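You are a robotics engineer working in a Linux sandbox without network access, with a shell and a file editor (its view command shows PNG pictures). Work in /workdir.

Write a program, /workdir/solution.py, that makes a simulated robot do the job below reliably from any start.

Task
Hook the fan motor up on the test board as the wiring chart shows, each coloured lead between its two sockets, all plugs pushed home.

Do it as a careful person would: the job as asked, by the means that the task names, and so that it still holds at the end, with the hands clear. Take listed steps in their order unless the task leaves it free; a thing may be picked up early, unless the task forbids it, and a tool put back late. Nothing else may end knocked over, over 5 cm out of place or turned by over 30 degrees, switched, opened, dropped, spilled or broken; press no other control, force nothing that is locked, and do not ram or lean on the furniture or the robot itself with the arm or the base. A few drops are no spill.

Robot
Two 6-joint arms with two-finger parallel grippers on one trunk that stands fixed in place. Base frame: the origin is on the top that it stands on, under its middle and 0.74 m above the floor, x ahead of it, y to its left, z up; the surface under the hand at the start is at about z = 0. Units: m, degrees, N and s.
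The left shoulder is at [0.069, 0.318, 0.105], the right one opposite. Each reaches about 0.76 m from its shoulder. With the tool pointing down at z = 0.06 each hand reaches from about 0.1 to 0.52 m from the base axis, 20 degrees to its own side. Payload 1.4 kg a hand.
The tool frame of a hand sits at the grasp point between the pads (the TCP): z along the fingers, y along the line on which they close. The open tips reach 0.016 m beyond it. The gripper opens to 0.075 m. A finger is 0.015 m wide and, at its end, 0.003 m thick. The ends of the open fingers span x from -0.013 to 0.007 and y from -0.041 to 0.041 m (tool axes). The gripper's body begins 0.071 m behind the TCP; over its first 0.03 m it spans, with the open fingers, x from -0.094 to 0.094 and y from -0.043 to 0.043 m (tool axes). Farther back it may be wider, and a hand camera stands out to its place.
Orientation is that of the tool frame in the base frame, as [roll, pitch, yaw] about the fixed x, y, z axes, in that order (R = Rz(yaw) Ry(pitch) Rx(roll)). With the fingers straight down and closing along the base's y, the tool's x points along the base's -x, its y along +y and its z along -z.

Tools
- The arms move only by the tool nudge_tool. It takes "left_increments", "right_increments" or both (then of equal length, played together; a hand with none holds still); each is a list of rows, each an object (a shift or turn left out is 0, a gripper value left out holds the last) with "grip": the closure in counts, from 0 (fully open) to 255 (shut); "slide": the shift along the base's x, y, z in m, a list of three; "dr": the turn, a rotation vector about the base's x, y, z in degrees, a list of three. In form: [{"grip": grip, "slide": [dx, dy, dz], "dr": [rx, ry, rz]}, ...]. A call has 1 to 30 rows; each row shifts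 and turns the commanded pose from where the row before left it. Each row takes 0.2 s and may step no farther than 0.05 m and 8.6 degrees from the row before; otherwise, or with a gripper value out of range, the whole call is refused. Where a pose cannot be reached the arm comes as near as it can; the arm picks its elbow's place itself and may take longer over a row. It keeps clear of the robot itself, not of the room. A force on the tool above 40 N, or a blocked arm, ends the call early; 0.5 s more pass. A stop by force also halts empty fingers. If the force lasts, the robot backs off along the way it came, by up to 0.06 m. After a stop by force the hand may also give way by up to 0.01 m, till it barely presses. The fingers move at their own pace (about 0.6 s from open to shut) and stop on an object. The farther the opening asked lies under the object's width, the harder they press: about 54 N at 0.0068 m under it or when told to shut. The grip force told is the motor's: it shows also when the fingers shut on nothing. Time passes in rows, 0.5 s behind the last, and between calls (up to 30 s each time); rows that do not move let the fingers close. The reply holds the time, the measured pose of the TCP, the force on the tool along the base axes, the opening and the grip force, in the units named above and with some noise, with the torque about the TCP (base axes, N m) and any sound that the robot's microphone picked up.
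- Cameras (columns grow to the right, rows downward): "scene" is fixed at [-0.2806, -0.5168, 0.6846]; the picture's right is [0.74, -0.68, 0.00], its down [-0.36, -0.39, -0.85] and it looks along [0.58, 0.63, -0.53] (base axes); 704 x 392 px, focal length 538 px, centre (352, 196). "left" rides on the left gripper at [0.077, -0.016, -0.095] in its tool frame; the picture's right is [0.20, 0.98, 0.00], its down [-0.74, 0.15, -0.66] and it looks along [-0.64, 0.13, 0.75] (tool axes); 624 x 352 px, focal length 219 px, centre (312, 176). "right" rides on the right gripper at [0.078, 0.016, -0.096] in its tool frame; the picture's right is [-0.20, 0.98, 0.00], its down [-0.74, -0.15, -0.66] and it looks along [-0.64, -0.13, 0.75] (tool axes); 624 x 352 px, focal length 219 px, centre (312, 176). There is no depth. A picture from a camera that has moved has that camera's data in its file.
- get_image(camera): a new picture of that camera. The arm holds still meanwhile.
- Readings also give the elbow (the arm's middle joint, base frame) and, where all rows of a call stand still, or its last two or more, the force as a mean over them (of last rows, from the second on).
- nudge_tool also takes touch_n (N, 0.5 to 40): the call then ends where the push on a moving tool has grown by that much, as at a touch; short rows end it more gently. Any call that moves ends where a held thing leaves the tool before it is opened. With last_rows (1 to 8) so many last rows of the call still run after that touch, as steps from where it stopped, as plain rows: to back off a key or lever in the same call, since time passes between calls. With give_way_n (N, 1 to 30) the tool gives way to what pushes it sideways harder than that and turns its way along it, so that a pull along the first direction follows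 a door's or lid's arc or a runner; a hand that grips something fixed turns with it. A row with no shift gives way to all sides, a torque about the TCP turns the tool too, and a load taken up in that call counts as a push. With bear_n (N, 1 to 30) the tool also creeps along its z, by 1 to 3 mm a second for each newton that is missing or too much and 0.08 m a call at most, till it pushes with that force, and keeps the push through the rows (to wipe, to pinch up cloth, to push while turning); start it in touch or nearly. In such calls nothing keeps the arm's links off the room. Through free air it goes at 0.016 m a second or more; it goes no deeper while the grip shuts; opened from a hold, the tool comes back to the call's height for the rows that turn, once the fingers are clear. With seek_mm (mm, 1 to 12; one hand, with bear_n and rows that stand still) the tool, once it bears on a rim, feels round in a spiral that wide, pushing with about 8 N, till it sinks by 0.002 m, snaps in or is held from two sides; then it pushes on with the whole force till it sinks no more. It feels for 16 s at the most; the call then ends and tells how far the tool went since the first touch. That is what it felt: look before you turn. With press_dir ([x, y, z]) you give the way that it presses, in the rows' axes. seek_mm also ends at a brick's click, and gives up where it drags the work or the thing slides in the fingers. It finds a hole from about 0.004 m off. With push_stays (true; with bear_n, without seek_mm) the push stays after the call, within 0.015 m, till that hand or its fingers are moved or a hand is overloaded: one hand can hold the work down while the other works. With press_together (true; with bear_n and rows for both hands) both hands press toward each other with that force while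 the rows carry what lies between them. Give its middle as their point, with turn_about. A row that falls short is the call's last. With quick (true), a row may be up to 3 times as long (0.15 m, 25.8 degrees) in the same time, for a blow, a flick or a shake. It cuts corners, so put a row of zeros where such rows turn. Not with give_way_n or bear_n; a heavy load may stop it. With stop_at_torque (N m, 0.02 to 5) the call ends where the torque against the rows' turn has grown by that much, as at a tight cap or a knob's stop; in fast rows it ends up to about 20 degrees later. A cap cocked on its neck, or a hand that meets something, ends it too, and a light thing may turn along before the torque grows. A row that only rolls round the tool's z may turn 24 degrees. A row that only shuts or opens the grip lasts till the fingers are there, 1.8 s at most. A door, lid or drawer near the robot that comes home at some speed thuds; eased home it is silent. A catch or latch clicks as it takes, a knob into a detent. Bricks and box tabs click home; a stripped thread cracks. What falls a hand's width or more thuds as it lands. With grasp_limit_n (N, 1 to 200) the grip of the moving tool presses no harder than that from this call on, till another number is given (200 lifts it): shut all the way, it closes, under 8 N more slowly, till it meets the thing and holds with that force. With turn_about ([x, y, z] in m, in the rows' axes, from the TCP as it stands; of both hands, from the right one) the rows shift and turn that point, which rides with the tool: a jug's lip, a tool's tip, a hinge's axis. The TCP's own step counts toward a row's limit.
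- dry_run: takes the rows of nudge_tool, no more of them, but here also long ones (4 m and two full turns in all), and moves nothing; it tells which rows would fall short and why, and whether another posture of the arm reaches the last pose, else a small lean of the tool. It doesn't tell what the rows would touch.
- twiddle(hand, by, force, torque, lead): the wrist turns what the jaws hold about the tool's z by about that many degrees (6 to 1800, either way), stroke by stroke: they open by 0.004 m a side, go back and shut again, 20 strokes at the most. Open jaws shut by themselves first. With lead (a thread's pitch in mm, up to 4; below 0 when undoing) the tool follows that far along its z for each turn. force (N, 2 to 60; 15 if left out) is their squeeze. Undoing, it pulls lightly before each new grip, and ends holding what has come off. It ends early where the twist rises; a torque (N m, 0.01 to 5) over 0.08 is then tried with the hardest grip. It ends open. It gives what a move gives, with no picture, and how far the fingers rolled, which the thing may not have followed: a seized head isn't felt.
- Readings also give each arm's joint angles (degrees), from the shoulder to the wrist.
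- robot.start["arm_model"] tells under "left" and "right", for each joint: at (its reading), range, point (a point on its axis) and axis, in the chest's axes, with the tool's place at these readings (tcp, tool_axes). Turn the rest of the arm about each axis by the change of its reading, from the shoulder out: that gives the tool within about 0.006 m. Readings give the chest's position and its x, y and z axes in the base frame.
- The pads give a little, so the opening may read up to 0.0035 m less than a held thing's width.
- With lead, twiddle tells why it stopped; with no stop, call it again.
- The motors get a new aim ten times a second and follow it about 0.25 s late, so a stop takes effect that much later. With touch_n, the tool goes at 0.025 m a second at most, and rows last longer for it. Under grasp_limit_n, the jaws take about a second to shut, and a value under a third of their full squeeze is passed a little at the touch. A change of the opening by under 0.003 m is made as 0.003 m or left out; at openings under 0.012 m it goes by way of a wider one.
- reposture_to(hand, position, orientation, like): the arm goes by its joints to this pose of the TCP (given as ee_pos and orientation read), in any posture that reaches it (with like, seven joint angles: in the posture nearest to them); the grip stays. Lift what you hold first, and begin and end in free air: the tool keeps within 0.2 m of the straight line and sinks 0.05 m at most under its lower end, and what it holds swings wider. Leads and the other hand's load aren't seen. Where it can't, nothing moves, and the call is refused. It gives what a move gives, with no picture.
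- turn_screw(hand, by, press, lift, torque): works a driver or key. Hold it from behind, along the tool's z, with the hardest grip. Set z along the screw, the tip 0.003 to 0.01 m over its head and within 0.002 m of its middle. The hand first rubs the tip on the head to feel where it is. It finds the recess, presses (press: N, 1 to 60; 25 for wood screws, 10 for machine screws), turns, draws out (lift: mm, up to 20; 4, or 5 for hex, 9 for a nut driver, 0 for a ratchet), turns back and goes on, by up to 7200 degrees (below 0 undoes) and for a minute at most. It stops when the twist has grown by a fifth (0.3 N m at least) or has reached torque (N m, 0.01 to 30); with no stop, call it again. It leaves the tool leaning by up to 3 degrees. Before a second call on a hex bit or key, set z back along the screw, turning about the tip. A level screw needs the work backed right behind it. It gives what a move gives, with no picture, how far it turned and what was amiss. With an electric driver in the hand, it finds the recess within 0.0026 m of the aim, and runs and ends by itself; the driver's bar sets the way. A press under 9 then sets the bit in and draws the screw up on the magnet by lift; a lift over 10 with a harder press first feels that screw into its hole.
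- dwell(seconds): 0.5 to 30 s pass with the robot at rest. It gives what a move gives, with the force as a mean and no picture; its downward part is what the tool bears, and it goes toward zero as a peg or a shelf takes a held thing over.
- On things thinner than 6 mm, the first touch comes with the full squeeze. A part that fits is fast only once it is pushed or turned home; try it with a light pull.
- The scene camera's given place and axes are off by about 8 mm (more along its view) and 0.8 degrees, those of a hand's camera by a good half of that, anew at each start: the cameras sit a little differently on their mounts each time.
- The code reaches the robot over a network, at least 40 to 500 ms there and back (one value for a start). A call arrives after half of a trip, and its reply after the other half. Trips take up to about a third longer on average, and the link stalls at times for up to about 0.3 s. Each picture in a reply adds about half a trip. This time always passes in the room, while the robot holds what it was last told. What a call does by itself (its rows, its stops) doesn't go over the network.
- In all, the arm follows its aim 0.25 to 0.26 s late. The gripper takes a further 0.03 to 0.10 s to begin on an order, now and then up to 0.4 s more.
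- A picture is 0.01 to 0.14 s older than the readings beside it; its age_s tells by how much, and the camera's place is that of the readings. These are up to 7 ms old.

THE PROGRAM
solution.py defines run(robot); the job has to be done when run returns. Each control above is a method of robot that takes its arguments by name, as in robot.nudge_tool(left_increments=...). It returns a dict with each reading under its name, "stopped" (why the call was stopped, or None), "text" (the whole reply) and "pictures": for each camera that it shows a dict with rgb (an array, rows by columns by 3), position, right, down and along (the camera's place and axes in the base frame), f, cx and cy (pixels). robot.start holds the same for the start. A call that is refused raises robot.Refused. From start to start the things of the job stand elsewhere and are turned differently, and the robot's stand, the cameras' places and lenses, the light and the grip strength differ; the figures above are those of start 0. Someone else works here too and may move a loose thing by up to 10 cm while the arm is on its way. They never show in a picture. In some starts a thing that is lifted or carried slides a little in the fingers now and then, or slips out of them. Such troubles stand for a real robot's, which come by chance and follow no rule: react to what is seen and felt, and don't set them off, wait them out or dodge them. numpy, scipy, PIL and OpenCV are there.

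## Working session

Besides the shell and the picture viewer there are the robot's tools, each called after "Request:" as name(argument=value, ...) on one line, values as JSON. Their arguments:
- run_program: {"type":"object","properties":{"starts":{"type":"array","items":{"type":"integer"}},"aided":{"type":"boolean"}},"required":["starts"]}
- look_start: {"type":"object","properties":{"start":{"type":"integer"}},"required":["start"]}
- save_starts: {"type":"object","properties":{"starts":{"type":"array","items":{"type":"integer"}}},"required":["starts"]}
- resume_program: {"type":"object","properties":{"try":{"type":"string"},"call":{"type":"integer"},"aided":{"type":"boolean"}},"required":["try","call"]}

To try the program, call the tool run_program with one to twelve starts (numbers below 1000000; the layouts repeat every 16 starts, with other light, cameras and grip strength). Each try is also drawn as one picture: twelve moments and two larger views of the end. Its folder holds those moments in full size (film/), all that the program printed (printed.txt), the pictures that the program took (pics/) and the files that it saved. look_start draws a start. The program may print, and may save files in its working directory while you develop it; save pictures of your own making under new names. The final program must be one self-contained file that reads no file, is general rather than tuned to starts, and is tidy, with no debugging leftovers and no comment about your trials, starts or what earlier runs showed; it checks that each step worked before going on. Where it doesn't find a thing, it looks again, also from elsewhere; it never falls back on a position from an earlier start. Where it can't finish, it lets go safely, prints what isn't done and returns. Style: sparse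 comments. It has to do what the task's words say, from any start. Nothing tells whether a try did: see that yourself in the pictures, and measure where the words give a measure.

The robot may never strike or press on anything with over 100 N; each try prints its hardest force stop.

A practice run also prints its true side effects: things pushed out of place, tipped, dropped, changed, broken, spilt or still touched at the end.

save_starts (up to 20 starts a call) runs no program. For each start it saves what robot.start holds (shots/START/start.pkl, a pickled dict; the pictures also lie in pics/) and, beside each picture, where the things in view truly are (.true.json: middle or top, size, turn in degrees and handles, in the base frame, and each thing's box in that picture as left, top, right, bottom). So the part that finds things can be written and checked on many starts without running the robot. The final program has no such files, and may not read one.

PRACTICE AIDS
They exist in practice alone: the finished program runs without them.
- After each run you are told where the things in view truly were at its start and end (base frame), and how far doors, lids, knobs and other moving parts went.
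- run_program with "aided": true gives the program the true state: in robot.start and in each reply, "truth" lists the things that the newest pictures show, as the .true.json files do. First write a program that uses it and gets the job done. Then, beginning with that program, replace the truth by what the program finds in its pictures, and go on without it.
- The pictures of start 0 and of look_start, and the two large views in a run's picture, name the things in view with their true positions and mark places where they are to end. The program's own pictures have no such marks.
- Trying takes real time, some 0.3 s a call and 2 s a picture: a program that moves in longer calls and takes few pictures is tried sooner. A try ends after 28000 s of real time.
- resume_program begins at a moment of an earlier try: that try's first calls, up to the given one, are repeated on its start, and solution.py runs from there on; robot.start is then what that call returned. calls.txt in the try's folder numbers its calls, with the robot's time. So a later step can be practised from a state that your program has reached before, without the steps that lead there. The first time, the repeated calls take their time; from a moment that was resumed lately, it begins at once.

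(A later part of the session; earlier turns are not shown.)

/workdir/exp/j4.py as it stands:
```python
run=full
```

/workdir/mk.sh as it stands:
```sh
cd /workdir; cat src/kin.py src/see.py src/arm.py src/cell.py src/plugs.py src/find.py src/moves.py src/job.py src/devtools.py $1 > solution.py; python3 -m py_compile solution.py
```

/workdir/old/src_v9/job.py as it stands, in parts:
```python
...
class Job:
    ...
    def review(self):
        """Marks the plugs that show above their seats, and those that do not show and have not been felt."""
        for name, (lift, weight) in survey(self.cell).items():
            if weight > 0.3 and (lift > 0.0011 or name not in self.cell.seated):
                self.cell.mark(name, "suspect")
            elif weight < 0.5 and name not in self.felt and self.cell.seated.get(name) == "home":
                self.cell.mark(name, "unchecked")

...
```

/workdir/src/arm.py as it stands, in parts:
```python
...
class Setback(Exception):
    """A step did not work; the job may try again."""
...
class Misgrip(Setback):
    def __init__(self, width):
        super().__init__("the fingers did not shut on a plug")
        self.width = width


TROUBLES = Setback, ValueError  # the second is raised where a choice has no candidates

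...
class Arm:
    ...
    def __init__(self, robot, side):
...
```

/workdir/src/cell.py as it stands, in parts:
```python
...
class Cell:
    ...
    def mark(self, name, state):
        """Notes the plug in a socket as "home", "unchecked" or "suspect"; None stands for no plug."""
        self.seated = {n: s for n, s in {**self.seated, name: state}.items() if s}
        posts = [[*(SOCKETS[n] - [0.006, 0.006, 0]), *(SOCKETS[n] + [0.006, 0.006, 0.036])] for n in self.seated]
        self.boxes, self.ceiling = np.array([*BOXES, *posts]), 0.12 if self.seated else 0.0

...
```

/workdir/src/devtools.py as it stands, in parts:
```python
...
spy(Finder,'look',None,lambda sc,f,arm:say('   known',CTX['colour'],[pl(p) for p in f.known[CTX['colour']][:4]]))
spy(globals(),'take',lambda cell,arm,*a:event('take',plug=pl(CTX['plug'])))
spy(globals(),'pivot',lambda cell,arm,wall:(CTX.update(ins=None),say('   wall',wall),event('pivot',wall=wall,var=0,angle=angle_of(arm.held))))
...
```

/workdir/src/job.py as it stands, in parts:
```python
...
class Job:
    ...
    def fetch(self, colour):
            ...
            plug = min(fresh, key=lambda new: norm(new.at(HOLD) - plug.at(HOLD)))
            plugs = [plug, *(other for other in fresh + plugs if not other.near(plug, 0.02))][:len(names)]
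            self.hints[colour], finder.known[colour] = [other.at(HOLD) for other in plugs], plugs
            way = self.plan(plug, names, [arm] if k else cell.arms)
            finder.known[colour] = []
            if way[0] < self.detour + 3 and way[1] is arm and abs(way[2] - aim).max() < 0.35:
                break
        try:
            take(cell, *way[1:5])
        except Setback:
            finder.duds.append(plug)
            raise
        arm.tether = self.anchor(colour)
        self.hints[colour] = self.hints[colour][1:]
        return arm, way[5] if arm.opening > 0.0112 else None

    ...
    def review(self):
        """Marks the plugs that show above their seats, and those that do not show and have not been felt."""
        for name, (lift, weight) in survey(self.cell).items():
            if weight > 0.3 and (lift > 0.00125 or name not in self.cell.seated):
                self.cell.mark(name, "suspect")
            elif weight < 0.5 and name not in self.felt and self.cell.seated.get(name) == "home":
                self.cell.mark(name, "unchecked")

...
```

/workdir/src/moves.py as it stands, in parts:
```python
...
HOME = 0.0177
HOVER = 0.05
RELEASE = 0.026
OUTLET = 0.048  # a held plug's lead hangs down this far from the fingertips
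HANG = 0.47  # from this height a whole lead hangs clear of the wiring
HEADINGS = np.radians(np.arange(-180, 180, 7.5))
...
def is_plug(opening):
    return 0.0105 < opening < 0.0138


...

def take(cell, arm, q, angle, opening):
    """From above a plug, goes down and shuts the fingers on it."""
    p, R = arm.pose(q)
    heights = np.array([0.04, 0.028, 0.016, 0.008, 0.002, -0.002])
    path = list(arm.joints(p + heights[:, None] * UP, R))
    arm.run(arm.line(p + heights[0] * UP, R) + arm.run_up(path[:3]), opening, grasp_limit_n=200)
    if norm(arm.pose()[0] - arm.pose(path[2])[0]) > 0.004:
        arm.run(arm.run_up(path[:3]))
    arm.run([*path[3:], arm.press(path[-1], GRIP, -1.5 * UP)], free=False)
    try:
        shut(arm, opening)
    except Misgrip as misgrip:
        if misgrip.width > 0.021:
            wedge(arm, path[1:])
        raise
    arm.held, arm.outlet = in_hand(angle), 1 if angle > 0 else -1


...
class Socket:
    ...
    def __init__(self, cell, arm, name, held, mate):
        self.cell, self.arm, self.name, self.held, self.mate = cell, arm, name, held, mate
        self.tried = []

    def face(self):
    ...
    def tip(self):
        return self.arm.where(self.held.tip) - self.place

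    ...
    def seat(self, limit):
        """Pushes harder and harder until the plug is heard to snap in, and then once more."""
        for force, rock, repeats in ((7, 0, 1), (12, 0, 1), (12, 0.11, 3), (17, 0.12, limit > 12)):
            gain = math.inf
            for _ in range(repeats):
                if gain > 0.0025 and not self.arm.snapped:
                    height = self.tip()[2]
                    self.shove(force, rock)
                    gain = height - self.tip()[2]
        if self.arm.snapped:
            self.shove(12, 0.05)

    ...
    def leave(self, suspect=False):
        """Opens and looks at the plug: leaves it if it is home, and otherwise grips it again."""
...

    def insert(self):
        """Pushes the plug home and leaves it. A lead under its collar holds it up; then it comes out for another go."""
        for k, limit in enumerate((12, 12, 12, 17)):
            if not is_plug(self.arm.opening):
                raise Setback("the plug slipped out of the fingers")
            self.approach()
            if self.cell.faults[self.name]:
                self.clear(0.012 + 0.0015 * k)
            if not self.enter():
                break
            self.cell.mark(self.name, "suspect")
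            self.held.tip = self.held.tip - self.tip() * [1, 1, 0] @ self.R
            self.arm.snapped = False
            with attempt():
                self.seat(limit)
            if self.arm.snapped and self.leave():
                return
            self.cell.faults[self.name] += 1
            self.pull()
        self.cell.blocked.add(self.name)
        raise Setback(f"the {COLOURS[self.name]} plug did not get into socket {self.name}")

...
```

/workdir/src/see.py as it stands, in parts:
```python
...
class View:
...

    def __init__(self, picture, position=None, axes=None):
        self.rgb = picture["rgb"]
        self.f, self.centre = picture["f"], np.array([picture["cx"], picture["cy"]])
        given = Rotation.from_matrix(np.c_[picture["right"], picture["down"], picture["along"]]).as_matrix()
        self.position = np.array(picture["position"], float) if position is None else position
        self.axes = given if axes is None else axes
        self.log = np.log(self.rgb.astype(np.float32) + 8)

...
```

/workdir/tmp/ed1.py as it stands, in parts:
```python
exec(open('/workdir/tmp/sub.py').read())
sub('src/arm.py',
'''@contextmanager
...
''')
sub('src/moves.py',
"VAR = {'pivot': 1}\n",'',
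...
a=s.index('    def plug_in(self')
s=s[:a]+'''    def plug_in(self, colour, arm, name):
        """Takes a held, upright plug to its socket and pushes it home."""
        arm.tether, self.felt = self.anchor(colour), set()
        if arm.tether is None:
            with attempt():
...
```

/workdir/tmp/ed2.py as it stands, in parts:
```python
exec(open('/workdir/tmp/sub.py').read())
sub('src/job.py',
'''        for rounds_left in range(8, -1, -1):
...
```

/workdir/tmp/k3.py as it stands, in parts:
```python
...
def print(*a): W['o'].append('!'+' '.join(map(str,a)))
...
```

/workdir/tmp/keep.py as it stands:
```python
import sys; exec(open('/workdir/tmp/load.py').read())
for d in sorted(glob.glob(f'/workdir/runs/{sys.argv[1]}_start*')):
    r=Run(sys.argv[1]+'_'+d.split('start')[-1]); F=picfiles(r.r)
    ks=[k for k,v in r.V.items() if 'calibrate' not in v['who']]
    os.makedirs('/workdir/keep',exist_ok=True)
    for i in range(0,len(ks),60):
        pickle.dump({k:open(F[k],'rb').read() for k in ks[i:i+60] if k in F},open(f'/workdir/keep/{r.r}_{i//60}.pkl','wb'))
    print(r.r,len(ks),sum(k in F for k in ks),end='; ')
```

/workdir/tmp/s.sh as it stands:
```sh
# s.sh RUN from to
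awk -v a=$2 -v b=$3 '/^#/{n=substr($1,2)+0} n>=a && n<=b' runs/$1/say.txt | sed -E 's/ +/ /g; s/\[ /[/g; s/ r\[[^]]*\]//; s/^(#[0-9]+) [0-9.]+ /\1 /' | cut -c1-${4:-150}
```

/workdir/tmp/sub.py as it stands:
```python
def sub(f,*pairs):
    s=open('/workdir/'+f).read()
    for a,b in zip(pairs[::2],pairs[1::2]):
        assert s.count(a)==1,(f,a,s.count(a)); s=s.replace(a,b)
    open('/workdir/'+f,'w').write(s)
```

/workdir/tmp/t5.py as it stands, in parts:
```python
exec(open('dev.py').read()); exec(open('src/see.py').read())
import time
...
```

```bash
cd /workdir; cat > tmp/e11.py <<'E'
exec(open('/workdir/tmp/sub.py').read())
sub('src/job.py','lift > 0.00125','lift > 0.0011',
 'way[5] if arm.opening > 0.0112 else None','way[5] if arm.opening > FIRM else None')
sub('src/moves.py',
 'RELEASE = 0.026\n','RELEASE = 0.026\nFIRM = 0.0112  # at a smaller opening the plug sits on the very ends of the pads\n',
 '        self.tried = []\n','        self.tried, self.stalled = [], False\n',
 '''                    gain = height - self.tip()[2]
''','''                    gain, self.stalled = height - self.tip()[2], height < 0.0022 - HOME
''',
 '''            if not is_plug(self.arm.opening):
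                raise Setback("the plug slipped out of the fingers")
''','''            if self.arm.opening < FIRM or not is_plug(self.arm.opening):
                raise Setback("the plug has slipped in the fingers")
''',
 'if self.arm.snapped and self.leave():','if self.arm.snapped and self.leave(self.stalled):')
sub('src/arm.py','TROUBLES = Setback, ValueError  # the second is raised where a choice has no candidates',
 'TROUBLES = Setback, ValueError, IndexError, cv2.error  # the others are raised where a choice has no candidates')
sub('src/see.py','def __init__(self, picture, position=None, axes=None):','def __init__(self, picture):',
'''        given = Rotation.from_matrix(np.c_[picture["right"], picture["down"], picture["along"]]).as_matrix()
        self.position = np.array(picture["position"], float) if position is None else position
        self.axes = given if axes is None else axes
''','''        self.position = np.array(picture["position"], float)
        self.axes = Rotation.from_matrix(np.c_[picture["right"], picture["down"], picture["along"]]).as_matrix()
''')
E
python3 tmp/e11.py; grep -n "View(" src/*.py | head; sh tmp/s.sh 033_start204 50 63 170; cat tmp/k6.py | head -30
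```

```text
src/arm.py:59:        self.lens = View(robot.start["pictures"][side])
src/arm.py:106:        view = View(self.robot.get_image(camera=self.side)["pictures"][self.side])
src/cell.py:260:                votes, board = find_board(View(pictures[name]))
#50 r hoist/travel n14 p[27 -202 245] e[-1.7 -0.6 -4.5] F[2.4 7.4 4.5] op 0.0115 
#51 r lay_out/hoist n23 p[50 -247 479] e[-1.9 -4.8 9.4] F[1. 4.3 6.2] op 0.0115 
#52 r lay_out/hoist n26 p[-116 -64 400] e[1.4 1.2 -4.8] F[-4.4 -7.6 -11.4] op 0.0115 
#53 r lay_out/hoist n26 p[-70 -176 232] e[-0. 1.9 2.3] F[2.1 5.4 5. ] op 0.0115 
 lay[-150 -100]120
 FACE 90 outlet 1 mate at 159
#54 r approach/carry/travel n9 p[-9 -163 106] e[-0. 0.9 4. ] F[2.9 3.6 2.2] op 0.0115 tip[-8.7 0.9 20.1] 
#55 look r approach/sight
#56 r approach/land n7 p[-7 -162 90] e[3.5 8.3 16.5] F[2.2 1. 8.9] op 0.0112 tip[-7.4 1.5 4.2] 
 T [11.7 0. 43.8] phi 26.9 socket corr [0.7 0.6 0. ]
#57 r enter/land n7 p[-1 -165 91] e[2.8 5.7 12.8] F[4.1 3.1 7.1] op 0.0112 tip[-1.7 -1.7 0.3] 
#58 r enter/wiggle n8 p[0 -160 89] e[1.7 8.2 9.2] F[0.7 0.5 2.4] op 0.0109 tip[-0.9 4. -1.3] 
#59 r enter/land n7 p[-1 -163 89] e[1.7 5.7 11.1] F[2.9 3.1 5. ] op 0.0109 tip[-1.7 -0.5 -1.5] 
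#60 r enter/wiggle n8 p[1 -159 86] e[1.4 8.1 5.9] F[-0.3 -1.2 1. ] op 0.0111 tip[-0.2 3.8 -4.7] 
#61 r seat/shove n2 p[0 -155 81] e[8.1 21.5 27.7] F[-1.7 0.3 7.1] op 0.0111 tip[-0.7 4.4 -8.9] 
#62 r seat/shove n2 p[0 -158 70] e[0. 0. 0.] F[3.7 3.9 1.4] op 0.0 tip[-0.4 0.5 -20.5] ['stops so far: 1, the hardest at 40 N', 'stopped in row 2 (right hand): the force 
SETBACK shove the right arm stopped: stopped in row 2 (right hand): the force on the tool passed its limit at 40 N (the readings are from after the stop); the commanded p
PRINT the right arm stopped: stopped in row 2 (right hand): the force on the tool passed its limit at 40 N (the readings are from after the stop); the commanded pose is n
#63 r pull/shove n2 p[3 -155 77] e[-1.4 -1.7 -6.5] F[-0.3 -0.7 -2.5] op 0.0 tip[2.2 4.6 -13.1] ['stops so far: 1, the hardest at 40 N']
# smoke test of the built dev solution on the kinematic stand-in
import os,sys,pickle; os.makedirs('/workdir/tmp/smoke',exist_ok=True); os.chdir('/workdir/tmp/smoke')
exec(open('/workdir/solution.py').read()); exec(open('/workdir/sim.py').read())
Cell.calibrate=lambda s,a:None
rng=np.random.default_rng(1)
def flook(f,arm):
    for c in f.known: f.known[c]=[Plug(f.cell.place([d,.27,RADIUS]),level(1.57),.9) for d in(0,.04)]
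Finder.look=flook; Finder.search=lambda f,c,h,a:(flook(f,None),f.known[c])[1]
Socket.sight=lambda s:None
Socket.land=lambda s,spot:s.arm.run([s.joints(spot)])
Socket.enter=lambda s:(s.arm.run([s.joints(-HOME*UP)]),True)[1]
def pivot(cell,arm,wall):
    path=pivot_path(cell,arm,arm.held,wall); carry(cell,arm,path[0]); arm.held=in_hand(LEAN)
_n=Sim.nudge_tool
def nud(s,**kw): o=_n(s,**kw); o['text']='heard: snap' if rng.random()<.02 else ''; return o
Sim.nudge_tool=nud
Elevation.lift=lambda e:(.003*(rng.random()<.15),rng.random()*(e.colour!='white'))
PATIENCE=500
run(Sim(int(sys.argv[1])))
```

```bash
cd /workdir; cat > tmp/e12.py <<'E'
exec(open('/workdir/tmp/sub.py').read())
sub('src/moves.py',
 '''            if self.arm.opening < FIRM or not is_plug(self.arm.opening):
                raise Setback("the plug has slipped in the fingers")
''','''            self.check_grip()
''',
'''                break
            self.cell.mark(self.name, "suspect")
''','''                break
            self.check_grip()
            self.cell.mark(self.name, "suspect")
''',
'''    def insert(self):
''','''    def check_grip(self):
        if self.arm.opening < FIRM or not is_plug(self.arm.opening):
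            raise Setback("the plug has slipped in the fingers")

    def insert(self):
''')
E
python3 tmp/e12.py; cp -r src old/src_v11; sh mk.sh exp/j4.py; export OMP_NUM_THREADS=1; (timeout 500 python3 tmp/k6.py 3 2>&1 | tail -3); grep -c ERROR tmp/smoke/say.txt; grep -c Traceback tmp/smoke/say.txt; python3 -m pyflakes --version 2>&1 | head -1
```

```text
undone ['N', 'L', 'IN', '1', '2', '3', 'A', 'B', 'COM', 'LOW', 'MID', 'HI', 'RUN', 'AUX'] setbacks 3 cpu 103
0
0
python3.13: No module named pyflakes
```

```bash
cd /workdir; grep -E "SETBACK|PRINT" tmp/smoke/say.txt | cut -c1-140 | head -8; cat > tmp/unused.py <<'E'
import ast,sys,re,collections
s=''.join(open(f'/workdir/src/{n}.py').read() for n in 'kin see arm cell plugs find moves job'.split())
t=ast.parse(s); uses=collections.Counter(); stores=collections.Counter()
for n in ast.walk(t):
    if isinstance(n,ast.Name): (uses if isinstance(n.ctx,ast.Load) else stores)[n.id]+=1
    if isinstance(n,ast.Attribute): (uses if isinstance(n.ctx,ast.Load) else stores)[n.attr]+=1
    if isinstance(n,(ast.FunctionDef,ast.ClassDef)): stores[n.name]+=1
print('never loaded',[k for k in stores if not uses[k]])
for f in ast.walk(t):
    if isinstance(f,ast.FunctionDef):
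        L={n.id for n in ast.walk(f) if isinstance(n,ast.Name) and isinstance(n.ctx,ast.Load)}
        S={n.id for n in ast.walk(f) if isinstance(n,ast.Name) and isinstance(n.ctx,ast.Store)}|{a.arg for a in f.args.args}
        if S-L-{'_','self'}: print(f.name,S-L-{'_','self'})
print(len(s.split('\n')),max(map(len,s.split('\n'))))
E
python3 tmp/unused.py
```

```text
SETBACK approach the plug has shifted in the fingers
PRINT the plug has shifted in the fingers
SETBACK approach the plug has shifted in the fingers
PRINT the plug has shifted in the fingers
SETBACK approach the plug has shifted in the fingers
PRINT the plug has shifted in the fingers
PRINT not done: the blue plug may not be home in socket N
PRINT not done: the brown plug may not be home in socket L
never loaded ['_']
survey {'row'}
take {'cell'}
1910 136
```

```bash
cd /workdir; python3 - <<'E'
exec(open('/workdir/tmp/sub.py').read())
sub('src/moves.py','def take(cell, arm, q, angle, opening):','def take(arm, q, angle, opening):')
sub('src/job.py','take(cell, *way[1:5])','take(*way[1:5])')
sub('src/devtools.py',"'take',lambda cell,arm,*a:","'take',lambda arm,*a:")
E
rm -r old/src_v11; cp -r src old/src_v11; sh mk.sh exp/j4.py
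```

```text
(no output)
```

Request:
run_program(starts=[208,209,210,211,213,214,215,216,219,220,222,223])

```text
start 208: the program ran to its end; ended at 1669 s after 636 calls; force stops 0; side effects: none; picture: runs/034_start208/film.png
truly, at the start (base frame, m): brown patch lead middle [0.314, 0.638, 0.003]; brown banana plug middle [0.318, 0.522, 0.007], turned 7.0 degrees; brown banana plug middle [0.355, 0.53, 0.007], turned -161.0 degrees; blue patch lead middle [0.19, -0.098, 0.003]; blue banana plug middle [0.162, 0.014, 0.007], turned -172.0 degrees; blue banana plug middle [0.2, 0.017, 0.007], turned 3.0 degrees; white patch lead middle [0.501, 0.595, 0.003]; white banana plug middle [0.507, 0.48, 0.007], turned 8.0 degrees; white banana plug middle [0.544, 0.488, 0.007], turned -160.0 degrees; yellow patch lead middle [0.539, -0.155, 0.003]; yellow banana plug middle [0.456, -0.075, 0.007], turned -143.0 degrees; yellow banana plug middle [0.487, -0.052, 0.007], turned 35.0 degrees; red patch lead middle [0.154, 0.573, 0.003]; red banana plug middle [0.204, 0.469, 0.007], turned 35.0 degrees; red banana plug middle [0.236, 0.491, 0.007], turned -144.0 degrees; black patch lead middle [0.441, 0.638, 0.003]
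truly, at the end (base frame, m): brown patch lead middle [0.333, 0.327, 0.069]; brown banana plug middle [0.297, 0.28, 0.057], turned 67.0 degrees; brown banana plug middle [0.297, 0.344, 0.057], turned -23.0 degrees; blue patch lead middle [0.376, 0.358, 0.068]; blue banana plug middle [0.297, 0.38, 0.057], turned -130.0 degrees; blue banana plug middle [0.415, 0.31, 0.057], turned -179.0 degrees; white patch lead middle [0.36, 0.288, 0.066]; white banana plug middle [0.297, 0.244, 0.057], turned 69.0 degrees; white banana plug middle [0.415, 0.274, 0.057], turned -19.0 degrees; yellow patch lead middle [0.375, 0.167, 0.101]; yellow banana plug middle [0.415, 0.238, 0.057], turned 134.0 degrees; yellow banana plug middle [0.297, 0.208, 0.057], turned 119.0 degrees; red patch lead middle [0.351, 0.127, 0.096]; red banana plug middle [0.415, 0.202, 0.057], turned 92.0 degrees; red banana plug middle [0.297, 0.172, 0.057], turned -48.0 degrees; black patch lead middle [0.328, 0.167, 0.08]
undone [] setbacks 0 cpu 87

start 209: the program ran to its end; ended at 4648 s after 1947 calls; force stops 2, the hardest at 42 N; side effects: none; picture: runs/034_start209/film.png
truly, at the start (base frame, m): brown patch lead middle [0.301, 0.533, 0.003]; brown banana plug middle [0.27, 0.421, 0.007], turned -11.0 degrees; brown banana plug middle [0.307, 0.417, 0.007], turned -179.0 degrees; blue patch lead middle [0.227, -0.202, 0.003]; blue banana plug middle [0.193, -0.092, 0.007], turned -166.0 degrees; blue banana plug middle [0.23, -0.087, 0.007], turned 6.0 degrees; white patch lead middle [0.502, 0.548, 0.003]; white banana plug middle [0.477, 0.435, 0.007], turned -8.0 degrees; white banana plug middle [0.515, 0.433, 0.007], turned -175.0 degrees; yellow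 patch lead middle [0.469, -0.184, 0.003]; yellow banana plug middle [0.383, -0.107, 0.007], turned -140.0 degrees; yellow banana plug middle [0.413, -0.083, 0.007], turned 38.0 degrees; red patch lead middle [0.151, 0.521, 0.003]; red banana plug middle [0.187, 0.411, 0.007], turned 27.0 degrees; red banana plug middle [0.22, 0.428, 0.007], turned -151.0 degrees; black patch lead middle [0.4, 0.535, 0.003]
truly, at the end (base frame, m): brown patch lead middle [0.276, 0.249, 0.069]; brown banana plug middle [0.247, 0.23, 0.057], turned 60.0 degrees; blue patch lead middle [0.326, 0.306, 0.064]; white patch lead middle [0.335, 0.163, 0.088]; white banana plug middle [0.365, 0.224, 0.057], turned -113.0 degrees; yellow patch lead middle [0.346, 0.144, 0.096]; yellow banana plug middle [0.247, 0.158, 0.057], turned -161.0 degrees; yellow banana plug middle [0.365, 0.188, 0.057], turned -144.0 degrees; red patch lead middle [0.327, 0.101, 0.085]; red banana plug middle [0.365, 0.152, 0.057], turned -94.0 degrees; red banana plug middle [0.247, 0.122, 0.057], turned 130.0 degrees; black patch lead middle [0.316, 0.129, 0.082]; black banana plug middle [0.247, 0.058, 0.057], turned -1.0 degrees; black banana plug middle [0.365, 0.116, 0.057], turned 16.0 degrees; purple patch lead middle [0.346, 0.066, 0.102]; purple banana plug middle [0.365, 0.08, 0.057], turned -2.0 degrees
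undone ['L'] setbacks 36 cpu 272

start 210: the program ran to its end; ended at 1727 s after 691 calls; force stops 0; side effects: none; picture: runs/034_start210/film.png
truly, at the start (base frame, m): brown patch lead middle [0.363, 0.638, 0.003]; brown banana plug middle [0.324, 0.529, 0.007], turned -15.0 degrees; brown banana plug middle [0.361, 0.522, 0.007], turned 178.0 degrees; blue patch lead middle [0.148, -0.043, 0.003]; blue banana plug middle [0.166, 0.071, 0.007], turned 168.0 degrees; blue banana plug middle [0.202, 0.059, 0.007], turned -20.0 degrees; white patch lead middle [0.52, 0.595, 0.003]; white banana plug middle [0.489, 0.483, 0.007], turned -11.0 degrees; white banana plug middle [0.526, 0.479, 0.007], turned -178.0 degrees; yellow patch lead middle [0.492, -0.182, 0.003]; yellow banana plug middle [0.456, -0.072, 0.007], turned -171.0 degrees; yellow banana plug middle [0.494, -0.066, 0.007], turned 8.0 degrees; red patch lead middle [0.119, 0.499, 0.003]; red banana plug middle [0.191, 0.409, 0.007], turned -150.0 degrees; black patch lead middle [0.434, 0.587, 0.003]; black banana plug middle [0.41, 0.474, 0.007], turned -8.0 degrees
truly, at the end (base frame, m): brown patch lead middle [0.311, 0.338, 0.161]; brown banana plug middle [0.297, 0.28, 0.057], turned 62.0 degrees; brown banana plug middle [0.297, 0.344, 0.057], turned 90.0 degrees; blue patch lead middle [0.383, 0.317, 0.074]; blue banana plug middle [0.415, 0.31, 0.057], turned -20.0 degrees; blue banana plug middle [0.297, 0.38, 0.057], turned -138.0 degrees; white patch lead middle [0.361, 0.29, 0.062]; white banana plug middle [0.297, 0.244, 0.057], turned 80.0 degrees; white banana plug middle [0.415, 0.274, 0.057], turned -21.0 degrees; yellow patch lead middle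 [0.356, 0.161, 0.098]; yellow banana plug middle [0.415, 0.238, 0.057], turned -166.0 degrees; yellow banana plug middle [0.297, 0.208, 0.057], turned 56.0 degrees; red patch lead middle [0.386, 0.185, 0.087]; red banana plug middle [0.415, 0.202, 0.057], turned 65.0 degrees; red banana plug middle [0.297, 0.172, 0.057], turned -43.0 degrees; black patch lead middle [0.382, 0.093, 0.091]
undone [] setbacks 0 cpu 93

start 211: the program ran to its end; ended at 3727 s after 1347 calls; force stops 0; side effects: none; picture: runs/034_start211/film.png
truly, at the start (base frame, m): brown patch lead middle [0.347, 0.178, 0.003]; brown banana plug middle [0.324, 0.065, 0.007], turned -7.0 degrees; brown banana plug middle [0.362, 0.064, 0.007], turned -174.0 degrees; blue patch lead middle [0.189, -0.56, 0.003]; blue banana plug middle [0.182, -0.445, 0.007], turned -179.0 degrees; blue banana plug middle [0.22, -0.449, 0.007], turned -8.0 degrees; white patch lead middle [0.517, 0.215, 0.004]; white banana plug middle [0.531, 0.1, 0.006], turned -172.0 degrees; white banana plug middle [0.564, 0.111, 0.007], turned -164.0 degrees; yellow patch lead middle [0.439, -0.578, 0.003]; yellow banana plug middle [0.432, -0.463, 0.007], turned 175.0 degrees; yellow banana plug middle [0.47, -0.467, 0.007], turned -7.0 degrees; red patch lead middle [0.239, 0.14, 0.003]; red banana plug middle [0.178, 0.042, 0.007], turned -23.0 degrees; red banana plug middle [0.213, 0.027, 0.007], turned 159.0 degrees; black patch lead middle [0.463, 0.204, 0.004]
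truly, at the end (base frame, m): brown patch lead middle [0.352, -0.073, 0.073]; brown banana plug middle [0.297, -0.12, 0.057], turned 46.0 degrees; blue patch lead middle [0.386, -0.026, 0.06]; blue banana plug middle [0.415, -0.09, 0.057], turned 1.0 degrees; white patch lead middle [0.32, -0.103, 0.082]; white banana plug middle [0.415, -0.126, 0.057], turned -137.0 degrees; white banana plug middle [0.297, -0.156, 0.057], turned -4.0 degrees; yellow patch lead middle [0.382, -0.203, 0.062]; yellow banana plug middle [0.297, -0.192, 0.057], turned 132.0 degrees; yellow banana plug middle [0.415, -0.162, 0.057], turned -33.0 degrees; red patch lead middle [0.374, -0.208, 0.079]; red banana plug middle [0.415, -0.198, 0.057], turned 34.0 degrees; red banana plug middle [0.297, -0.228, 0.057], turned -66.0 degrees; black patch lead middle [0.36, -0.22, 0.081]; black banana plug middle [0.297, -0.292, 0.057], turned -105.0 degrees; black banana plug middle [0.415, -0.234, 0.057], turned 157.0 degrees
undone [] setbacks 11 cpu 215

start 213: the program ran to its end; ended at 2106 s after 772 calls; force stops 0; side effects: none; picture: runs/034_start213/film.png
truly, at the start (base frame, m): brown patch lead middle [0.279, 0.615, 0.003]; brown banana plug middle [0.273, 0.499, 0.007], turned 2.0 degrees; brown banana plug middle [0.311, 0.503, 0.007], turned -166.0 degrees; blue patch lead middle [0.096, -0.079, 0.003]; blue banana plug middle [0.094, 0.037, 0.007], turned 178.0 degrees; blue banana plug middle [0.131, 0.031, 0.007], turned -10.0 degrees; white patch lead middle [0.432, 0.589, 0.003]; white banana plug middle [0.415, 0.475, 0.007], turned -4.0 degrees; white banana plug middle [0.453, 0.476, 0.007], turned -171.0 degrees; yellow patch lead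 middle [0.358, -0.135, 0.005]; yellow banana plug middle [0.359, -0.021, 0.006], turned 174.0 degrees; yellow banana plug middle [0.395, -0.025, 0.006], turned 171.0 degrees; red patch lead middle [0.168, 0.59, 0.003]; red banana plug middle [0.184, 0.475, 0.007], turned 17.0 degrees; red banana plug middle [0.22, 0.487, 0.007], turned -162.0 degrees; black patch lead middle [0.363, 0.595, 0.003]
truly, at the end (base frame, m): brown patch lead middle [0.28, 0.334, 0.078]; brown banana plug middle [0.247, 0.28, 0.057], turned 45.0 degrees; brown banana plug middle [0.247, 0.344, 0.057], turned -77.0 degrees; blue patch lead middle [0.334, 0.317, 0.075]; blue banana plug middle [0.365, 0.31, 0.057], turned -6.0 degrees; blue banana plug middle [0.247, 0.38, 0.057], turned -128.0 degrees; white patch lead middle [0.302, 0.295, 0.061]; white banana plug middle [0.247, 0.244, 0.057], turned 70.0 degrees; white banana plug middle [0.365, 0.274, 0.057], turned -49.0 degrees; yellow patch lead middle [0.287, 0.242, 0.083]; yellow banana plug middle [0.365, 0.238, 0.057], turned -122.0 degrees; yellow banana plug middle [0.247, 0.208, 0.057], turned 18.0 degrees; red patch lead middle [0.321, 0.146, 0.083]; red banana plug middle [0.247, 0.172, 0.057], turned -38.0 degrees; red banana plug middle [0.365, 0.202, 0.057], turned -58.0 degrees; black patch lead middle [0.328, 0.105, 0.064]
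undone [] setbacks 2 cpu 119

start 214: the program ran to its end; ended at 2633 s after 1023 calls; force stops 0; side effects: none; picture: runs/034_start214/film.png
truly, at the start (base frame, m): brown patch lead middle [0.33, 0.188, 0.003]; brown banana plug middle [0.313, 0.074, 0.007], turned -4.0 degrees; brown banana plug middle [0.351, 0.074, 0.007], turned -172.0 degrees; blue patch lead middle [0.12, -0.532, 0.003]; blue banana plug middle [0.158, -0.423, 0.007], turned 158.0 degrees; blue banana plug middle [0.191, -0.441, 0.007], turned -30.0 degrees; white patch lead middle [0.492, 0.231, 0.003]; white banana plug middle [0.477, 0.116, 0.007], turned -3.0 degrees; white banana plug middle [0.515, 0.117, 0.007], turned -170.0 degrees; yellow patch lead middle [0.413, -0.59, 0.003]; yellow banana plug middle [0.434, -0.476, 0.007], turned 160.0 degrees; yellow banana plug middle [0.47, -0.489, 0.007], turned -21.0 degrees; red patch lead middle [0.165, 0.184, 0.003]; red banana plug middle [0.157, 0.069, 0.007], turned 5.0 degrees; red banana plug middle [0.195, 0.073, 0.007], turned -174.0 degrees; black patch lead middle [0.431, 0.182, 0.003]
truly, at the end (base frame, m): brown patch lead middle [0.358, -0.106, 0.092]; brown banana plug middle [0.297, -0.12, 0.057], turned -70.0 degrees; brown banana plug middle [0.297, -0.056, 0.057], turned -6.0 degrees; blue patch lead middle [0.385, -0.088, 0.069]; blue banana plug middle [0.415, -0.09, 0.057], turned 31.0 degrees; blue banana plug middle [0.297, -0.02, 0.057], turned -121.0 degrees; white patch lead middle [0.376, -0.147, 0.067]; white banana plug middle [0.297, -0.156, 0.057], turned -112.0 degrees; white banana plug middle [0.415, -0.126, 0.057], turned -133.0 degrees; yellow patch lead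 middle [0.378, -0.195, 0.066]; yellow banana plug middle [0.297, -0.192, 0.057], turned 129.0 degrees; yellow banana plug middle [0.415, -0.162, 0.057], turned -105.0 degrees; red patch lead middle [0.374, -0.168, 0.081]; red banana plug middle [0.297, -0.228, 0.057], turned -104.0 degrees; red banana plug middle [0.415, -0.198, 0.057], turned 140.0 degrees; black patch lead middle [0.387, -0.23, 0.08]
undone [] setbacks 1 cpu 139

start 215: the program ran to its end; ended at 2047 s after 795 calls; force stops 0; side effects: none; picture: runs/034_start215/film.png
truly, at the start (base frame, m): brown patch lead middle [0.346, 0.323, 0.003]; brown banana plug middle [0.322, 0.209, 0.007], turned -47.0 degrees; brown banana plug middle [0.36, 0.208, 0.007], turned -4.0 degrees; blue patch lead middle [0.267, -0.507, 0.003]; white patch lead middle [0.489, 0.306, 0.003]; white banana plug middle [0.491, 0.189, 0.007], turned -174.0 degrees; white banana plug middle [0.521, 0.197, 0.007], turned 6.0 degrees; yellow patch lead middle [0.465, -0.439, 0.003]; yellow banana plug middle [0.455, -0.323, 0.007], turned 175.0 degrees; yellow banana plug middle [0.493, -0.327, 0.007], turned -7.0 degrees; red patch lead middle [0.212, 0.244, 0.003]; red banana plug middle [0.137, 0.155, 0.007], turned -31.0 degrees; red banana plug middle [0.17, 0.136, 0.007], turned 150.0 degrees; black patch lead middle [0.389, 0.296, 0.006]; black banana plug middle [0.398, 0.183, 0.007], turned 11.0 degrees; black banana plug middle [0.429, 0.192, 0.007], turned 26.0 degrees
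truly, at the end (base frame, m): brown patch lead middle [0.35, -0.014, 0.104]; blue patch lead middle [0.395, 0.085, 0.076]; white patch lead middle [0.371, -0.058, 0.075]; yellow patch lead middle [0.376, -0.105, 0.08]; yellow banana plug middle [0.415, -0.062, 0.057], turned 48.0 degrees; red patch lead middle [0.334, -0.094, 0.106]; red banana plug middle [0.415, -0.098, 0.057], turned 117.0 degrees; red banana plug middle [0.297, -0.128, 0.057], turned -82.0 degrees; black patch lead middle [0.375, -0.146, 0.083]; black banana plug middle [0.415, -0.134, 0.057], turned 101.0 degrees; black banana plug middle [0.297, -0.192, 0.057], turned -113.0 degrees; purple patch lead middle [0.352, -0.159, 0.09]; purple banana plug middle [0.297, -0.228, 0.057], turned 103.0 degrees; purple banana plug middle [0.415, -0.17, 0.057], turned 26.0 degrees
undone [] setbacks 4 cpu 107

start 216: the program ran to its end; ended at 1597 s after 587 calls; force stops 0; side effects: none; picture: runs/034_start216/film.png
truly, at the start (base frame, m): brown patch lead middle [0.34, 0.397, 0.003]; brown banana plug middle [0.315, 0.284, 0.007], turned -8.0 degrees; brown banana plug middle [0.352, 0.282, 0.007], turned -176.0 degrees; blue patch lead middle [0.184, -0.321, 0.003]; blue banana plug middle [0.174, -0.206, 0.007], turned -178.0 degrees; blue banana plug middle [0.212, -0.209, 0.007], turned -6.0 degrees; white patch lead middle [0.502, 0.38, 0.003]; white banana plug middle [0.495, 0.265, 0.007], turned 1.0 degrees; white banana plug middle [0.533, 0.268, 0.007], turned -166.0 degrees; yellow patch lead middle [0.467, -0.339, 0.003]; yellow banana plug middle [0.509, -0.231, 0.007], turned 153.0 degrees; yellow banana plug middle [0.542, -0.25, 0.007], turned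 -32.0 degrees; red patch lead middle [0.192, 0.284, 0.003]; red banana plug middle [0.151, 0.176, 0.007], turned -12.0 degrees; red banana plug middle [0.188, 0.168, 0.007], turned 170.0 degrees; black patch lead middle [0.428, 0.429, 0.003]
truly, at the end (base frame, m): brown patch lead middle [0.339, 0.129, 0.083]; brown banana plug middle [0.297, 0.08, 0.057], turned -15.0 degrees; brown banana plug middle [0.297, 0.144, 0.057], turned -85.0 degrees; blue patch lead middle [0.367, 0.149, 0.073]; blue banana plug middle [0.297, 0.18, 0.057], turned -48.0 degrees; blue banana plug middle [0.415, 0.11, 0.057], turned -51.0 degrees; white patch lead middle [0.371, 0.006, 0.089]; white banana plug middle [0.297, 0.044, 0.057], turned -63.0 degrees; white banana plug middle [0.415, 0.074, 0.057], turned 11.0 degrees; yellow patch lead middle [0.363, 0.056, 0.071]; yellow banana plug middle [0.415, 0.038, 0.057], turned -175.0 degrees; yellow banana plug middle [0.297, 0.008, 0.057], turned -112.0 degrees; red patch lead middle [0.347, 0.029, 0.067]; red banana plug middle [0.297, -0.028, 0.057], turned 156.0 degrees; red banana plug middle [0.415, 0.002, 0.057], turned -24.0 degrees; black patch lead middle [0.37, -0.1, 0.075]
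undone [] setbacks 1 cpu 98

start 219: the program ran to its end; ended at 1967 s after 761 calls; force stops 0; side effects: none; picture: runs/034_start219/film.png
truly, at the start (base frame, m): brown patch lead middle [0.346, 0.41, 0.003]; brown banana plug middle [0.327, 0.296, 0.007], turned -7.0 degrees; brown banana plug middle [0.365, 0.296, 0.007], turned 3.0 degrees; blue patch lead middle [0.243, -0.305, 0.003]; blue banana plug middle [0.17, -0.215, 0.007], turned -148.0 degrees; blue banana plug middle [0.203, -0.197, 0.007], turned 28.0 degrees; white patch lead middle [0.466, 0.396, 0.003]; white banana plug middle [0.481, 0.282, 0.007], turned 12.0 degrees; white banana plug middle [0.517, 0.293, 0.007], turned -155.0 degrees; yellow patch lead middle [0.538, -0.378, 0.003]; yellow banana plug middle [0.493, -0.272, 0.007], turned -166.0 degrees; yellow banana plug middle [0.53, -0.263, 0.007], turned 12.0 degrees; red patch lead middle [0.193, 0.296, 0.003]; red banana plug middle [0.144, 0.192, 0.007], turned -16.0 degrees; red banana plug middle [0.18, 0.181, 0.007], turned 165.0 degrees; black patch lead middle [0.4, 0.381, 0.003]
truly, at the end (base frame, m): brown patch lead middle [0.291, 0.149, 0.085]; brown banana plug middle [0.297, 0.08, 0.057], turned 60.0 degrees; brown banana plug middle [0.297, 0.144, 0.057], turned -155.0 degrees; blue patch lead middle [0.397, 0.171, 0.06]; blue banana plug middle [0.415, 0.11, 0.057], turned 46.0 degrees; blue banana plug middle [0.297, 0.18, 0.057], turned -179.0 degrees; white patch lead middle [0.373, 0.007, 0.086]; white banana plug middle [0.297, 0.044, 0.057], turned -63.0 degrees; white banana plug middle [0.415, 0.074, 0.057], turned -83.0 degrees; yellow patch lead middle [0.395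, -0.004, 0.088]; yellow banana plug middle [0.297, 0.008, 0.057], turned -118.0 degrees; yellow banana plug middle [0.415, 0.038, 0.057], turned 38.0 degrees; red patch lead middle [0.362, -0.07, 0.077]; red banana plug middle [0.415, 0.002, 0.057], turned 157.0 degrees; red banana plug middle [0.297, -0.028, 0.057], turned -92.0 degrees; black patch lead middle [0.376, -0.108, 0.08]
undone [] setbacks 2 cpu 97

start 220: the program ran to its end; ended at 2590 s after 985 calls; force stops 0; side effects: none; picture: runs/034_start220/film.png
truly, at the start (base frame, m): brown patch lead middle [0.351, 0.612, 0.003]; brown banana plug middle [0.322, 0.497, 0.007], turned -12.0 degrees; brown banana plug middle [0.361, 0.5, 0.007], turned -2.0 degrees; blue patch lead middle [0.19, -0.089, 0.003]; blue banana plug middle [0.129, 0.01, 0.007], turned -151.0 degrees; blue banana plug middle [0.165, 0.024, 0.007], turned 20.0 degrees; white patch lead middle [0.508, 0.629, 0.003]; white banana plug middle [0.469, 0.52, 0.007], turned -15.0 degrees; white banana plug middle [0.506, 0.513, 0.007], turned 178.0 degrees; yellow patch lead middle [0.498, -0.143, 0.003]; yellow banana plug middle [0.484, -0.028, 0.007], turned 178.0 degrees; yellow banana plug middle [0.522, -0.029, 0.007], turned -3.0 degrees; red patch lead middle [0.133, 0.583, 0.003]; red banana plug middle [0.172, 0.475, 0.007], turned 29.0 degrees; red banana plug middle [0.205, 0.493, 0.007], turned -150.0 degrees; black patch lead middle [0.416, 0.595, 0.003]
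truly, at the end (base frame, m): brown patch lead middle [0.361, 0.299, 0.082]; brown banana plug middle [0.297, 0.344, 0.057], turned -81.0 degrees; brown banana plug middle [0.297, 0.28, 0.057], turned 74.0 degrees; blue patch lead middle [0.392, 0.385, 0.077]; blue banana plug middle [0.415, 0.31, 0.057], turned -29.0 degrees; blue banana plug middle [0.297, 0.38, 0.057], turned -114.0 degrees; white patch lead middle [0.389, 0.257, 0.076]; white banana plug middle [0.297, 0.244, 0.057], turned 42.0 degrees; white banana plug middle [0.415, 0.274, 0.057], turned -42.0 degrees; yellow patch lead middle [0.369, 0.164, 0.098]; yellow banana plug middle [0.297, 0.208, 0.057], turned 90.0 degrees; yellow banana plug middle [0.415, 0.238, 0.057], turned -44.0 degrees; red patch lead middle [0.386, 0.22, 0.076]; red banana plug middle [0.415, 0.202, 0.057], turned 74.0 degrees; red banana plug middle [0.297, 0.172, 0.057], turned -27.0 degrees; black patch lead middle [0.382, 0.153, 0.07]
undone [] setbacks 5 cpu 179

start 222: the program ran to its end; ended at 1832 s after 673 calls; force stops 0; side effects: none; picture: runs/034_start222/film.png
truly, at the start (base frame, m): brown patch lead middle [0.317, 0.341, 0.003]; brown banana plug middle [0.317, 0.225, 0.007], turned 4.0 degrees; brown banana plug middle [0.354, 0.231, 0.007], turned -163.0 degrees; blue patch lead middle [0.217, -0.473, 0.003]; blue banana plug middle [0.201, -0.359, 0.007], turned -175.0 degrees; white patch lead middle [0.52, 0.313, 0.003]; white banana plug middle [0.511, 0.197, 0.007], turned 0.0 degrees; white banana plug middle [0.549, 0.2, 0.007], turned -168.0 degrees; yellow patch lead middle [0.494, -0.455, 0.003]; yellow banana plug middle [0.483, -0.34, 0.007], turned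 176.0 degrees; yellow banana plug middle [0.521, -0.343, 0.007], turned -5.0 degrees; red patch lead middle [0.204, 0.326, 0.003]; red banana plug middle [0.236, 0.214, 0.007], turned 25.0 degrees; red banana plug middle [0.27, 0.231, 0.007], turned -154.0 degrees; black patch lead middle [0.387, 0.331, 0.003]; black banana plug middle [0.398, 0.215, 0.007], turned 10.0 degrees
truly, at the end (base frame, m): brown patch lead middle [0.352, 0.02, 0.079]; brown banana plug middle [0.297, 0.044, 0.057], turned 36.0 degrees; brown banana plug middle [0.297, -0.02, 0.057], turned 74.0 degrees; blue patch lead middle [0.387, 0.063, 0.059]; blue banana plug middle [0.415, 0.01, 0.057], turned 4.0 degrees; blue banana plug middle [0.297, 0.08, 0.057], turned -105.0 degrees; white patch lead middle [0.38, -0.033, 0.076]; white banana plug middle [0.415, -0.026, 0.057], turned 163.0 degrees; yellow patch lead middle [0.348, -0.043, 0.079]; yellow banana plug middle [0.415, -0.062, 0.057], turned 179.0 degrees; red patch lead middle [0.368, -0.1, 0.091]; red banana plug middle [0.415, -0.098, 0.057], turned 145.0 degrees; red banana plug middle [0.297, -0.128, 0.057], turned -106.0 degrees; black patch lead middle [0.37, -0.112, 0.083]; black banana plug middle [0.415, -0.134, 0.057], turned -53.0 degrees; black banana plug middle [0.297, -0.192, 0.057], turned -73.0 degrees
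undone [] setbacks 2 cpu 101

start 223: the program ran to its end; ended at 1726 s after 585 calls; force stops 0; side effects: none; picture: runs/034_start223/film.png
truly, at the start (base frame, m): brown patch lead middle [0.343, 0.603, 0.003]; brown banana plug middle [0.316, 0.49, 0.007], turned -9.0 degrees; brown banana plug middle [0.354, 0.488, 0.007], turned -176.0 degrees; blue patch lead middle [0.117, -0.063, 0.003]; blue banana plug middle [0.138, 0.051, 0.007], turned 166.0 degrees; blue banana plug middle [0.174, 0.038, 0.007], turned -22.0 degrees; white patch lead middle [0.523, 0.602, 0.003]; white banana plug middle [0.47, 0.5, 0.007], turned -23.0 degrees; white banana plug middle [0.506, 0.488, 0.007], turned 170.0 degrees; yellow patch lead middle [0.414, -0.195, 0.003]; yellow banana plug middle [0.419, -0.08, 0.007], turned 169.0 degrees; yellow banana plug middle [0.457, -0.088, 0.007], turned -13.0 degrees; red patch lead middle [0.189, 0.588, 0.003]; red banana plug middle [0.232, 0.48, 0.007], turned 30.0 degrees; red banana plug middle [0.264, 0.5, 0.007], turned -148.0 degrees; black patch lead middle [0.413, 0.595, 0.003]
truly, at the end (base frame, m): brown patch lead middle [0.337, 0.322, 0.067]; brown banana plug middle [0.297, 0.28, 0.057], turned 50.0 degrees; brown banana plug middle [0.297, 0.344, 0.057], turned -15.0 degrees; blue patch lead middle [0.39, 0.391, 0.081]; blue banana plug middle [0.415, 0.31, 0.057], turned -31.0 degrees; blue banana plug middle [0.297, 0.38, 0.057], turned -120.0 degrees; white patch lead middle [0.377, 0.266, 0.071]; white banana plug middle [0.297, 0.244, 0.057], turned 33.0 degrees; white banana plug middle [0.415, 0.274, 0.057], turned -47.0 degrees; yellow patch lead middle [0.366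, 0.244, 0.058]; yellow banana plug middle [0.297, 0.208, 0.057], turned 56.0 degrees; yellow banana plug middle [0.415, 0.238, 0.057], turned 16.0 degrees; red patch lead middle [0.388, 0.147, 0.095]; red banana plug middle [0.297, 0.172, 0.057], turned -23.0 degrees; red banana plug middle [0.415, 0.202, 0.057], turned -45.0 degrees; black patch lead middle [0.381, 0.108, 0.066]
undone [] setbacks 1 cpu 89
```

```bash
cd /workdir; export OMP_NUM_THREADS=1; python3 tmp/keep.py 034; echo; python3 tmp/ev.py 034_start209 | cut -c1-260;  python3 tmp/ev.py 034_start211 | cut -c1-260
```

```text
034_208 93 93; 034_209 395 395; 034_210 84 84; 034_211 157 157; 034_213 89 89; 034_214 161 161; 034_215 92 92; 034_216 72 72; 034_219 88 88; 034_220 150 150; 034_222 79 79; 034_223 76 76; 
## 034_start209
201 red !204 no way to take red plug
204 regrip 3 home h38/97 FREE pull lay[  50 -275]-120 h-75/-77 L1 OK [1.0/0.9]
229 red [71 -255 7] y-112 p-0 s0.95 l69>HI !243 left arm stopped: stopped in row 27 (left hand): force on to put !246 left arm stopped: stopped in row 13 (left hand): force on to UNTANGLE
252 red !268 no loose red plug in sight
268 regrip 3 home h135/-153 FREE pull lay[  50 -275]-120 h0/-77 L6 OK [0.5/1.0]
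352 yel [141 -289 7] y128 p1 s0.67 r57>2 g21 lay[  75 -250]-100 h15/-72 L1 !375 socket 2 is at edge of arm's reach pull h38/-72 SWEEP L3 OK [0.5/1.0]
681 survey 30 views t1931 L:0.8/1.4 2:1.0/2.5 A:0.8/2.9 MID:0.7/1.9 RUN:10.8/0.5 AUX:0.4/0.9
743 regrip RUN suspect h-82/-154 !749 fingers did not shut on a plug
749 bla !762 no loose black plug in sight
762 regrip A home h-105/-166 FREE pull !776 something holds left hand back h-53/-110 L1 OK [9.0/0.2]
789 bla !803 no loose black plug in sight
803 regrip A home h-53/-110 FREE pull !817 something holds left hand back h-68/-110 L1 OK [1.2/0.2]
830 bla !844 no loose black plug in sight
844 regrip A home h-30/-110 FREE pull !856 something holds right hand back h-15/-70 L7 ok-nosnap pull h0/-70 SWEEP L9 ok-nosnap pull h-30/-70 SWEEP L2 OK [1.0/0.3]
928 bla !940 no loose black plug in sight
940 regrip A home h-68/-70 FREE pull lay[ -75 -325]-140 h-60/-110 SWEEP L2 OK [0.8/0.7]
968 bla [-40 -290 7] y-149 p1 s0.80 l57>RUN g-25 !988 plug did not come upright in fingers put
1024 survey 29 views t2809 L:0.9/1.2 IN:0.8/0.8 B:6.3/0.3 MID:0.0/0.5 HI:-0.8/0.8 RUN:0.8/0.6 AUX:4.7/2.1
1083 regrip B unchecked h-45/26 !1089 fingers did not shut on a plug
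1089 regrip AUX suspect h-98/-167 !1095 fingers did not shut on a plug
1095 pur [-16 -219 7] y-127 p-1 s0.83 l-99>None put !1107 something holds left hand back put !1112 something holds left hand back UNTANGLE
1117 pur !1144 no way to take purple plug
1144 pur !1173 no way to take purple plug
1173 pur !1203 no loose purple plug in sight
1203 pur !1231 no loose purple plug in sight
1231 pur !1266 no loose purple plug in sight
1266 pur !1302 no loose purple plug in sight
1302 pur !1338 no loose purple plug in sight
1338 pur !1373 no loose purple plug in sight
1373 pur !1409 no loose purple plug in sight
1409 pur !1445 no loose purple plug in sight
1445 pur !1456 purple plug is not where it was
1456 pur !1489 no loose purple plug in sight
1489 pur !1525 no loose purple plug in sight
1525 pur !1561 no loose purple plug in sight
1561 pur !1594 no loose purple plug in sight
1594 pur !1628 no loose purple plug in sight
1628 survey 30 views t3964 L:1.3/1.2 B:4.0/0.0 RUN:0.7/0.8 AUX:3.2/3.0
1689 regrip AUX suspect h38/108 [2.8/0.8] FREE pull lay[ -50 -350]-140 h-75/-104 L2 OK [1.2/0.0]
1720 pur !1728 no way to take purple plug
1728 regrip B home h-75/-120 FREE pull lay[ -75 -325]-160 h-68/-114 L1 OK [0.8/0.0]
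1754 pur [-67 -338 7] y138 p1 s0.81 r57>AUX g23 h112/-154 L1 ok-nosnap pull h98/-154 SWEEP L2 ok-nosnap pull h112/-154 SWEEP L6 ok-nosnap pull h75/-154 SWEEP L3 OK [4.2/0.0] pull !1850 purple plug did not get into socket AUX put UNBLOCK h-105/-154
1901 survey 22 views t4643 L:0.8/1.0 2:0.8/1.9
## 034_start211
162 whi [-183 78 7] y179 p-1 s0.76 r57>LOW !175 something holds right hand back put
203 whi [-88 -221 7] y-68 p0 s0.71 r-99>None put !216 something holds right hand back put
286 yel [98 -268 7] y-84 p0 s0.93 r75>MID !302 right arm stopped: stopped in row 11 (right hand): held thin
321 yel [-93 -238 7] y140 p0 s0.76 r57>MID g26 h105/-167 L1 ok-nosnap pull h98/-167 SWEEP L10 ok-nosnap pull h75/-167 SWEEP L2 ok-nosnap pull h105/-167 SWEEP L2 OK [0.0/1.0]
417 red [-81 208 6] y-113 p-0 s0.97 r81>3 g27 lay[ -75 -300]-140 h-68/-108 L4 OK [0.5/0.2]
453 red [-100 -303 6] y-124 p-0 s0.98 r57>HI g28 h105/-167 L2 ok-nosnap pull h112/-167 SWEEP L2 ok-nosnap pull h82/-167 SWEEP L3 ok-nosnap pull h112/-167 SWEEP L2 OK [-0.5/1.0]
550 bla [152 273 6] y-7 p-1 s0.85 r-45>A g-3 lay[-100 -325]-160 h7/-117 L2 ok-nosnap pull h53/-117 SWEEP L5 ok-nosnap pull h90/-117 SWEEP L4 OK [0.0/0.8]
625 bla [-90 -272 6] y-141 p1 s0.82 r75>RUN g30 h-82/-155 L3 !655 right arm stopped: stopped in row 10 (right hand): held thin pull h98/-155 SWEEP L3 ok-nosnap pull h-75/-155 SWEEP L2 ok-nosnap pull h105/-155 SWEEP L2 ok-nosnap pull !712 black plug did not get
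730 bla [-132 -303 7] y131 p0 s0.81 r57>RUN g-25 !747 plug did not come upright in fingers put
753 bla [74 -336 6] y-162 p0 s0.82 r75>RUN g37 !770 plug did not come upright in fingers put
776 regrip A home h-38/-63 FREE pull lay[ 125 -325]-40 h-30/-60 SWEEP L2 OK [0.8/0.6]
822 bla [125 -350 7] y-114 p-4 s0.78 r-45>RUN !836 right arm stopped: stopped in row 11 (right hand): held thin
1017 survey 31 views t2986 L:0.8/1.8 1:4.5/0.1
1081 regrip 1 unchecked h68/13 !1087 fingers did not shut on a plug
1087 whi !1100 no loose white plug in sight
1100 regrip LOW home h90/162 FREE pull lay[-125  250]140 h53/118 L10 ok-nosnap pull h98/118 SWEEP L2 ok-nosnap pull h135/118 !1162 plug has shifted in fingers put
1225 whi [27 270 9] y49 p-7 s0.64 r-63>LOW g5 h75/-167 L4 ok-nosnap pull h-7/-167 SWEEP L3 OK [-0.2/0.0] pull h-60/-167 SWEEP L5 OK [0.2/0.8]
1314 survey 16 views t3722 
```

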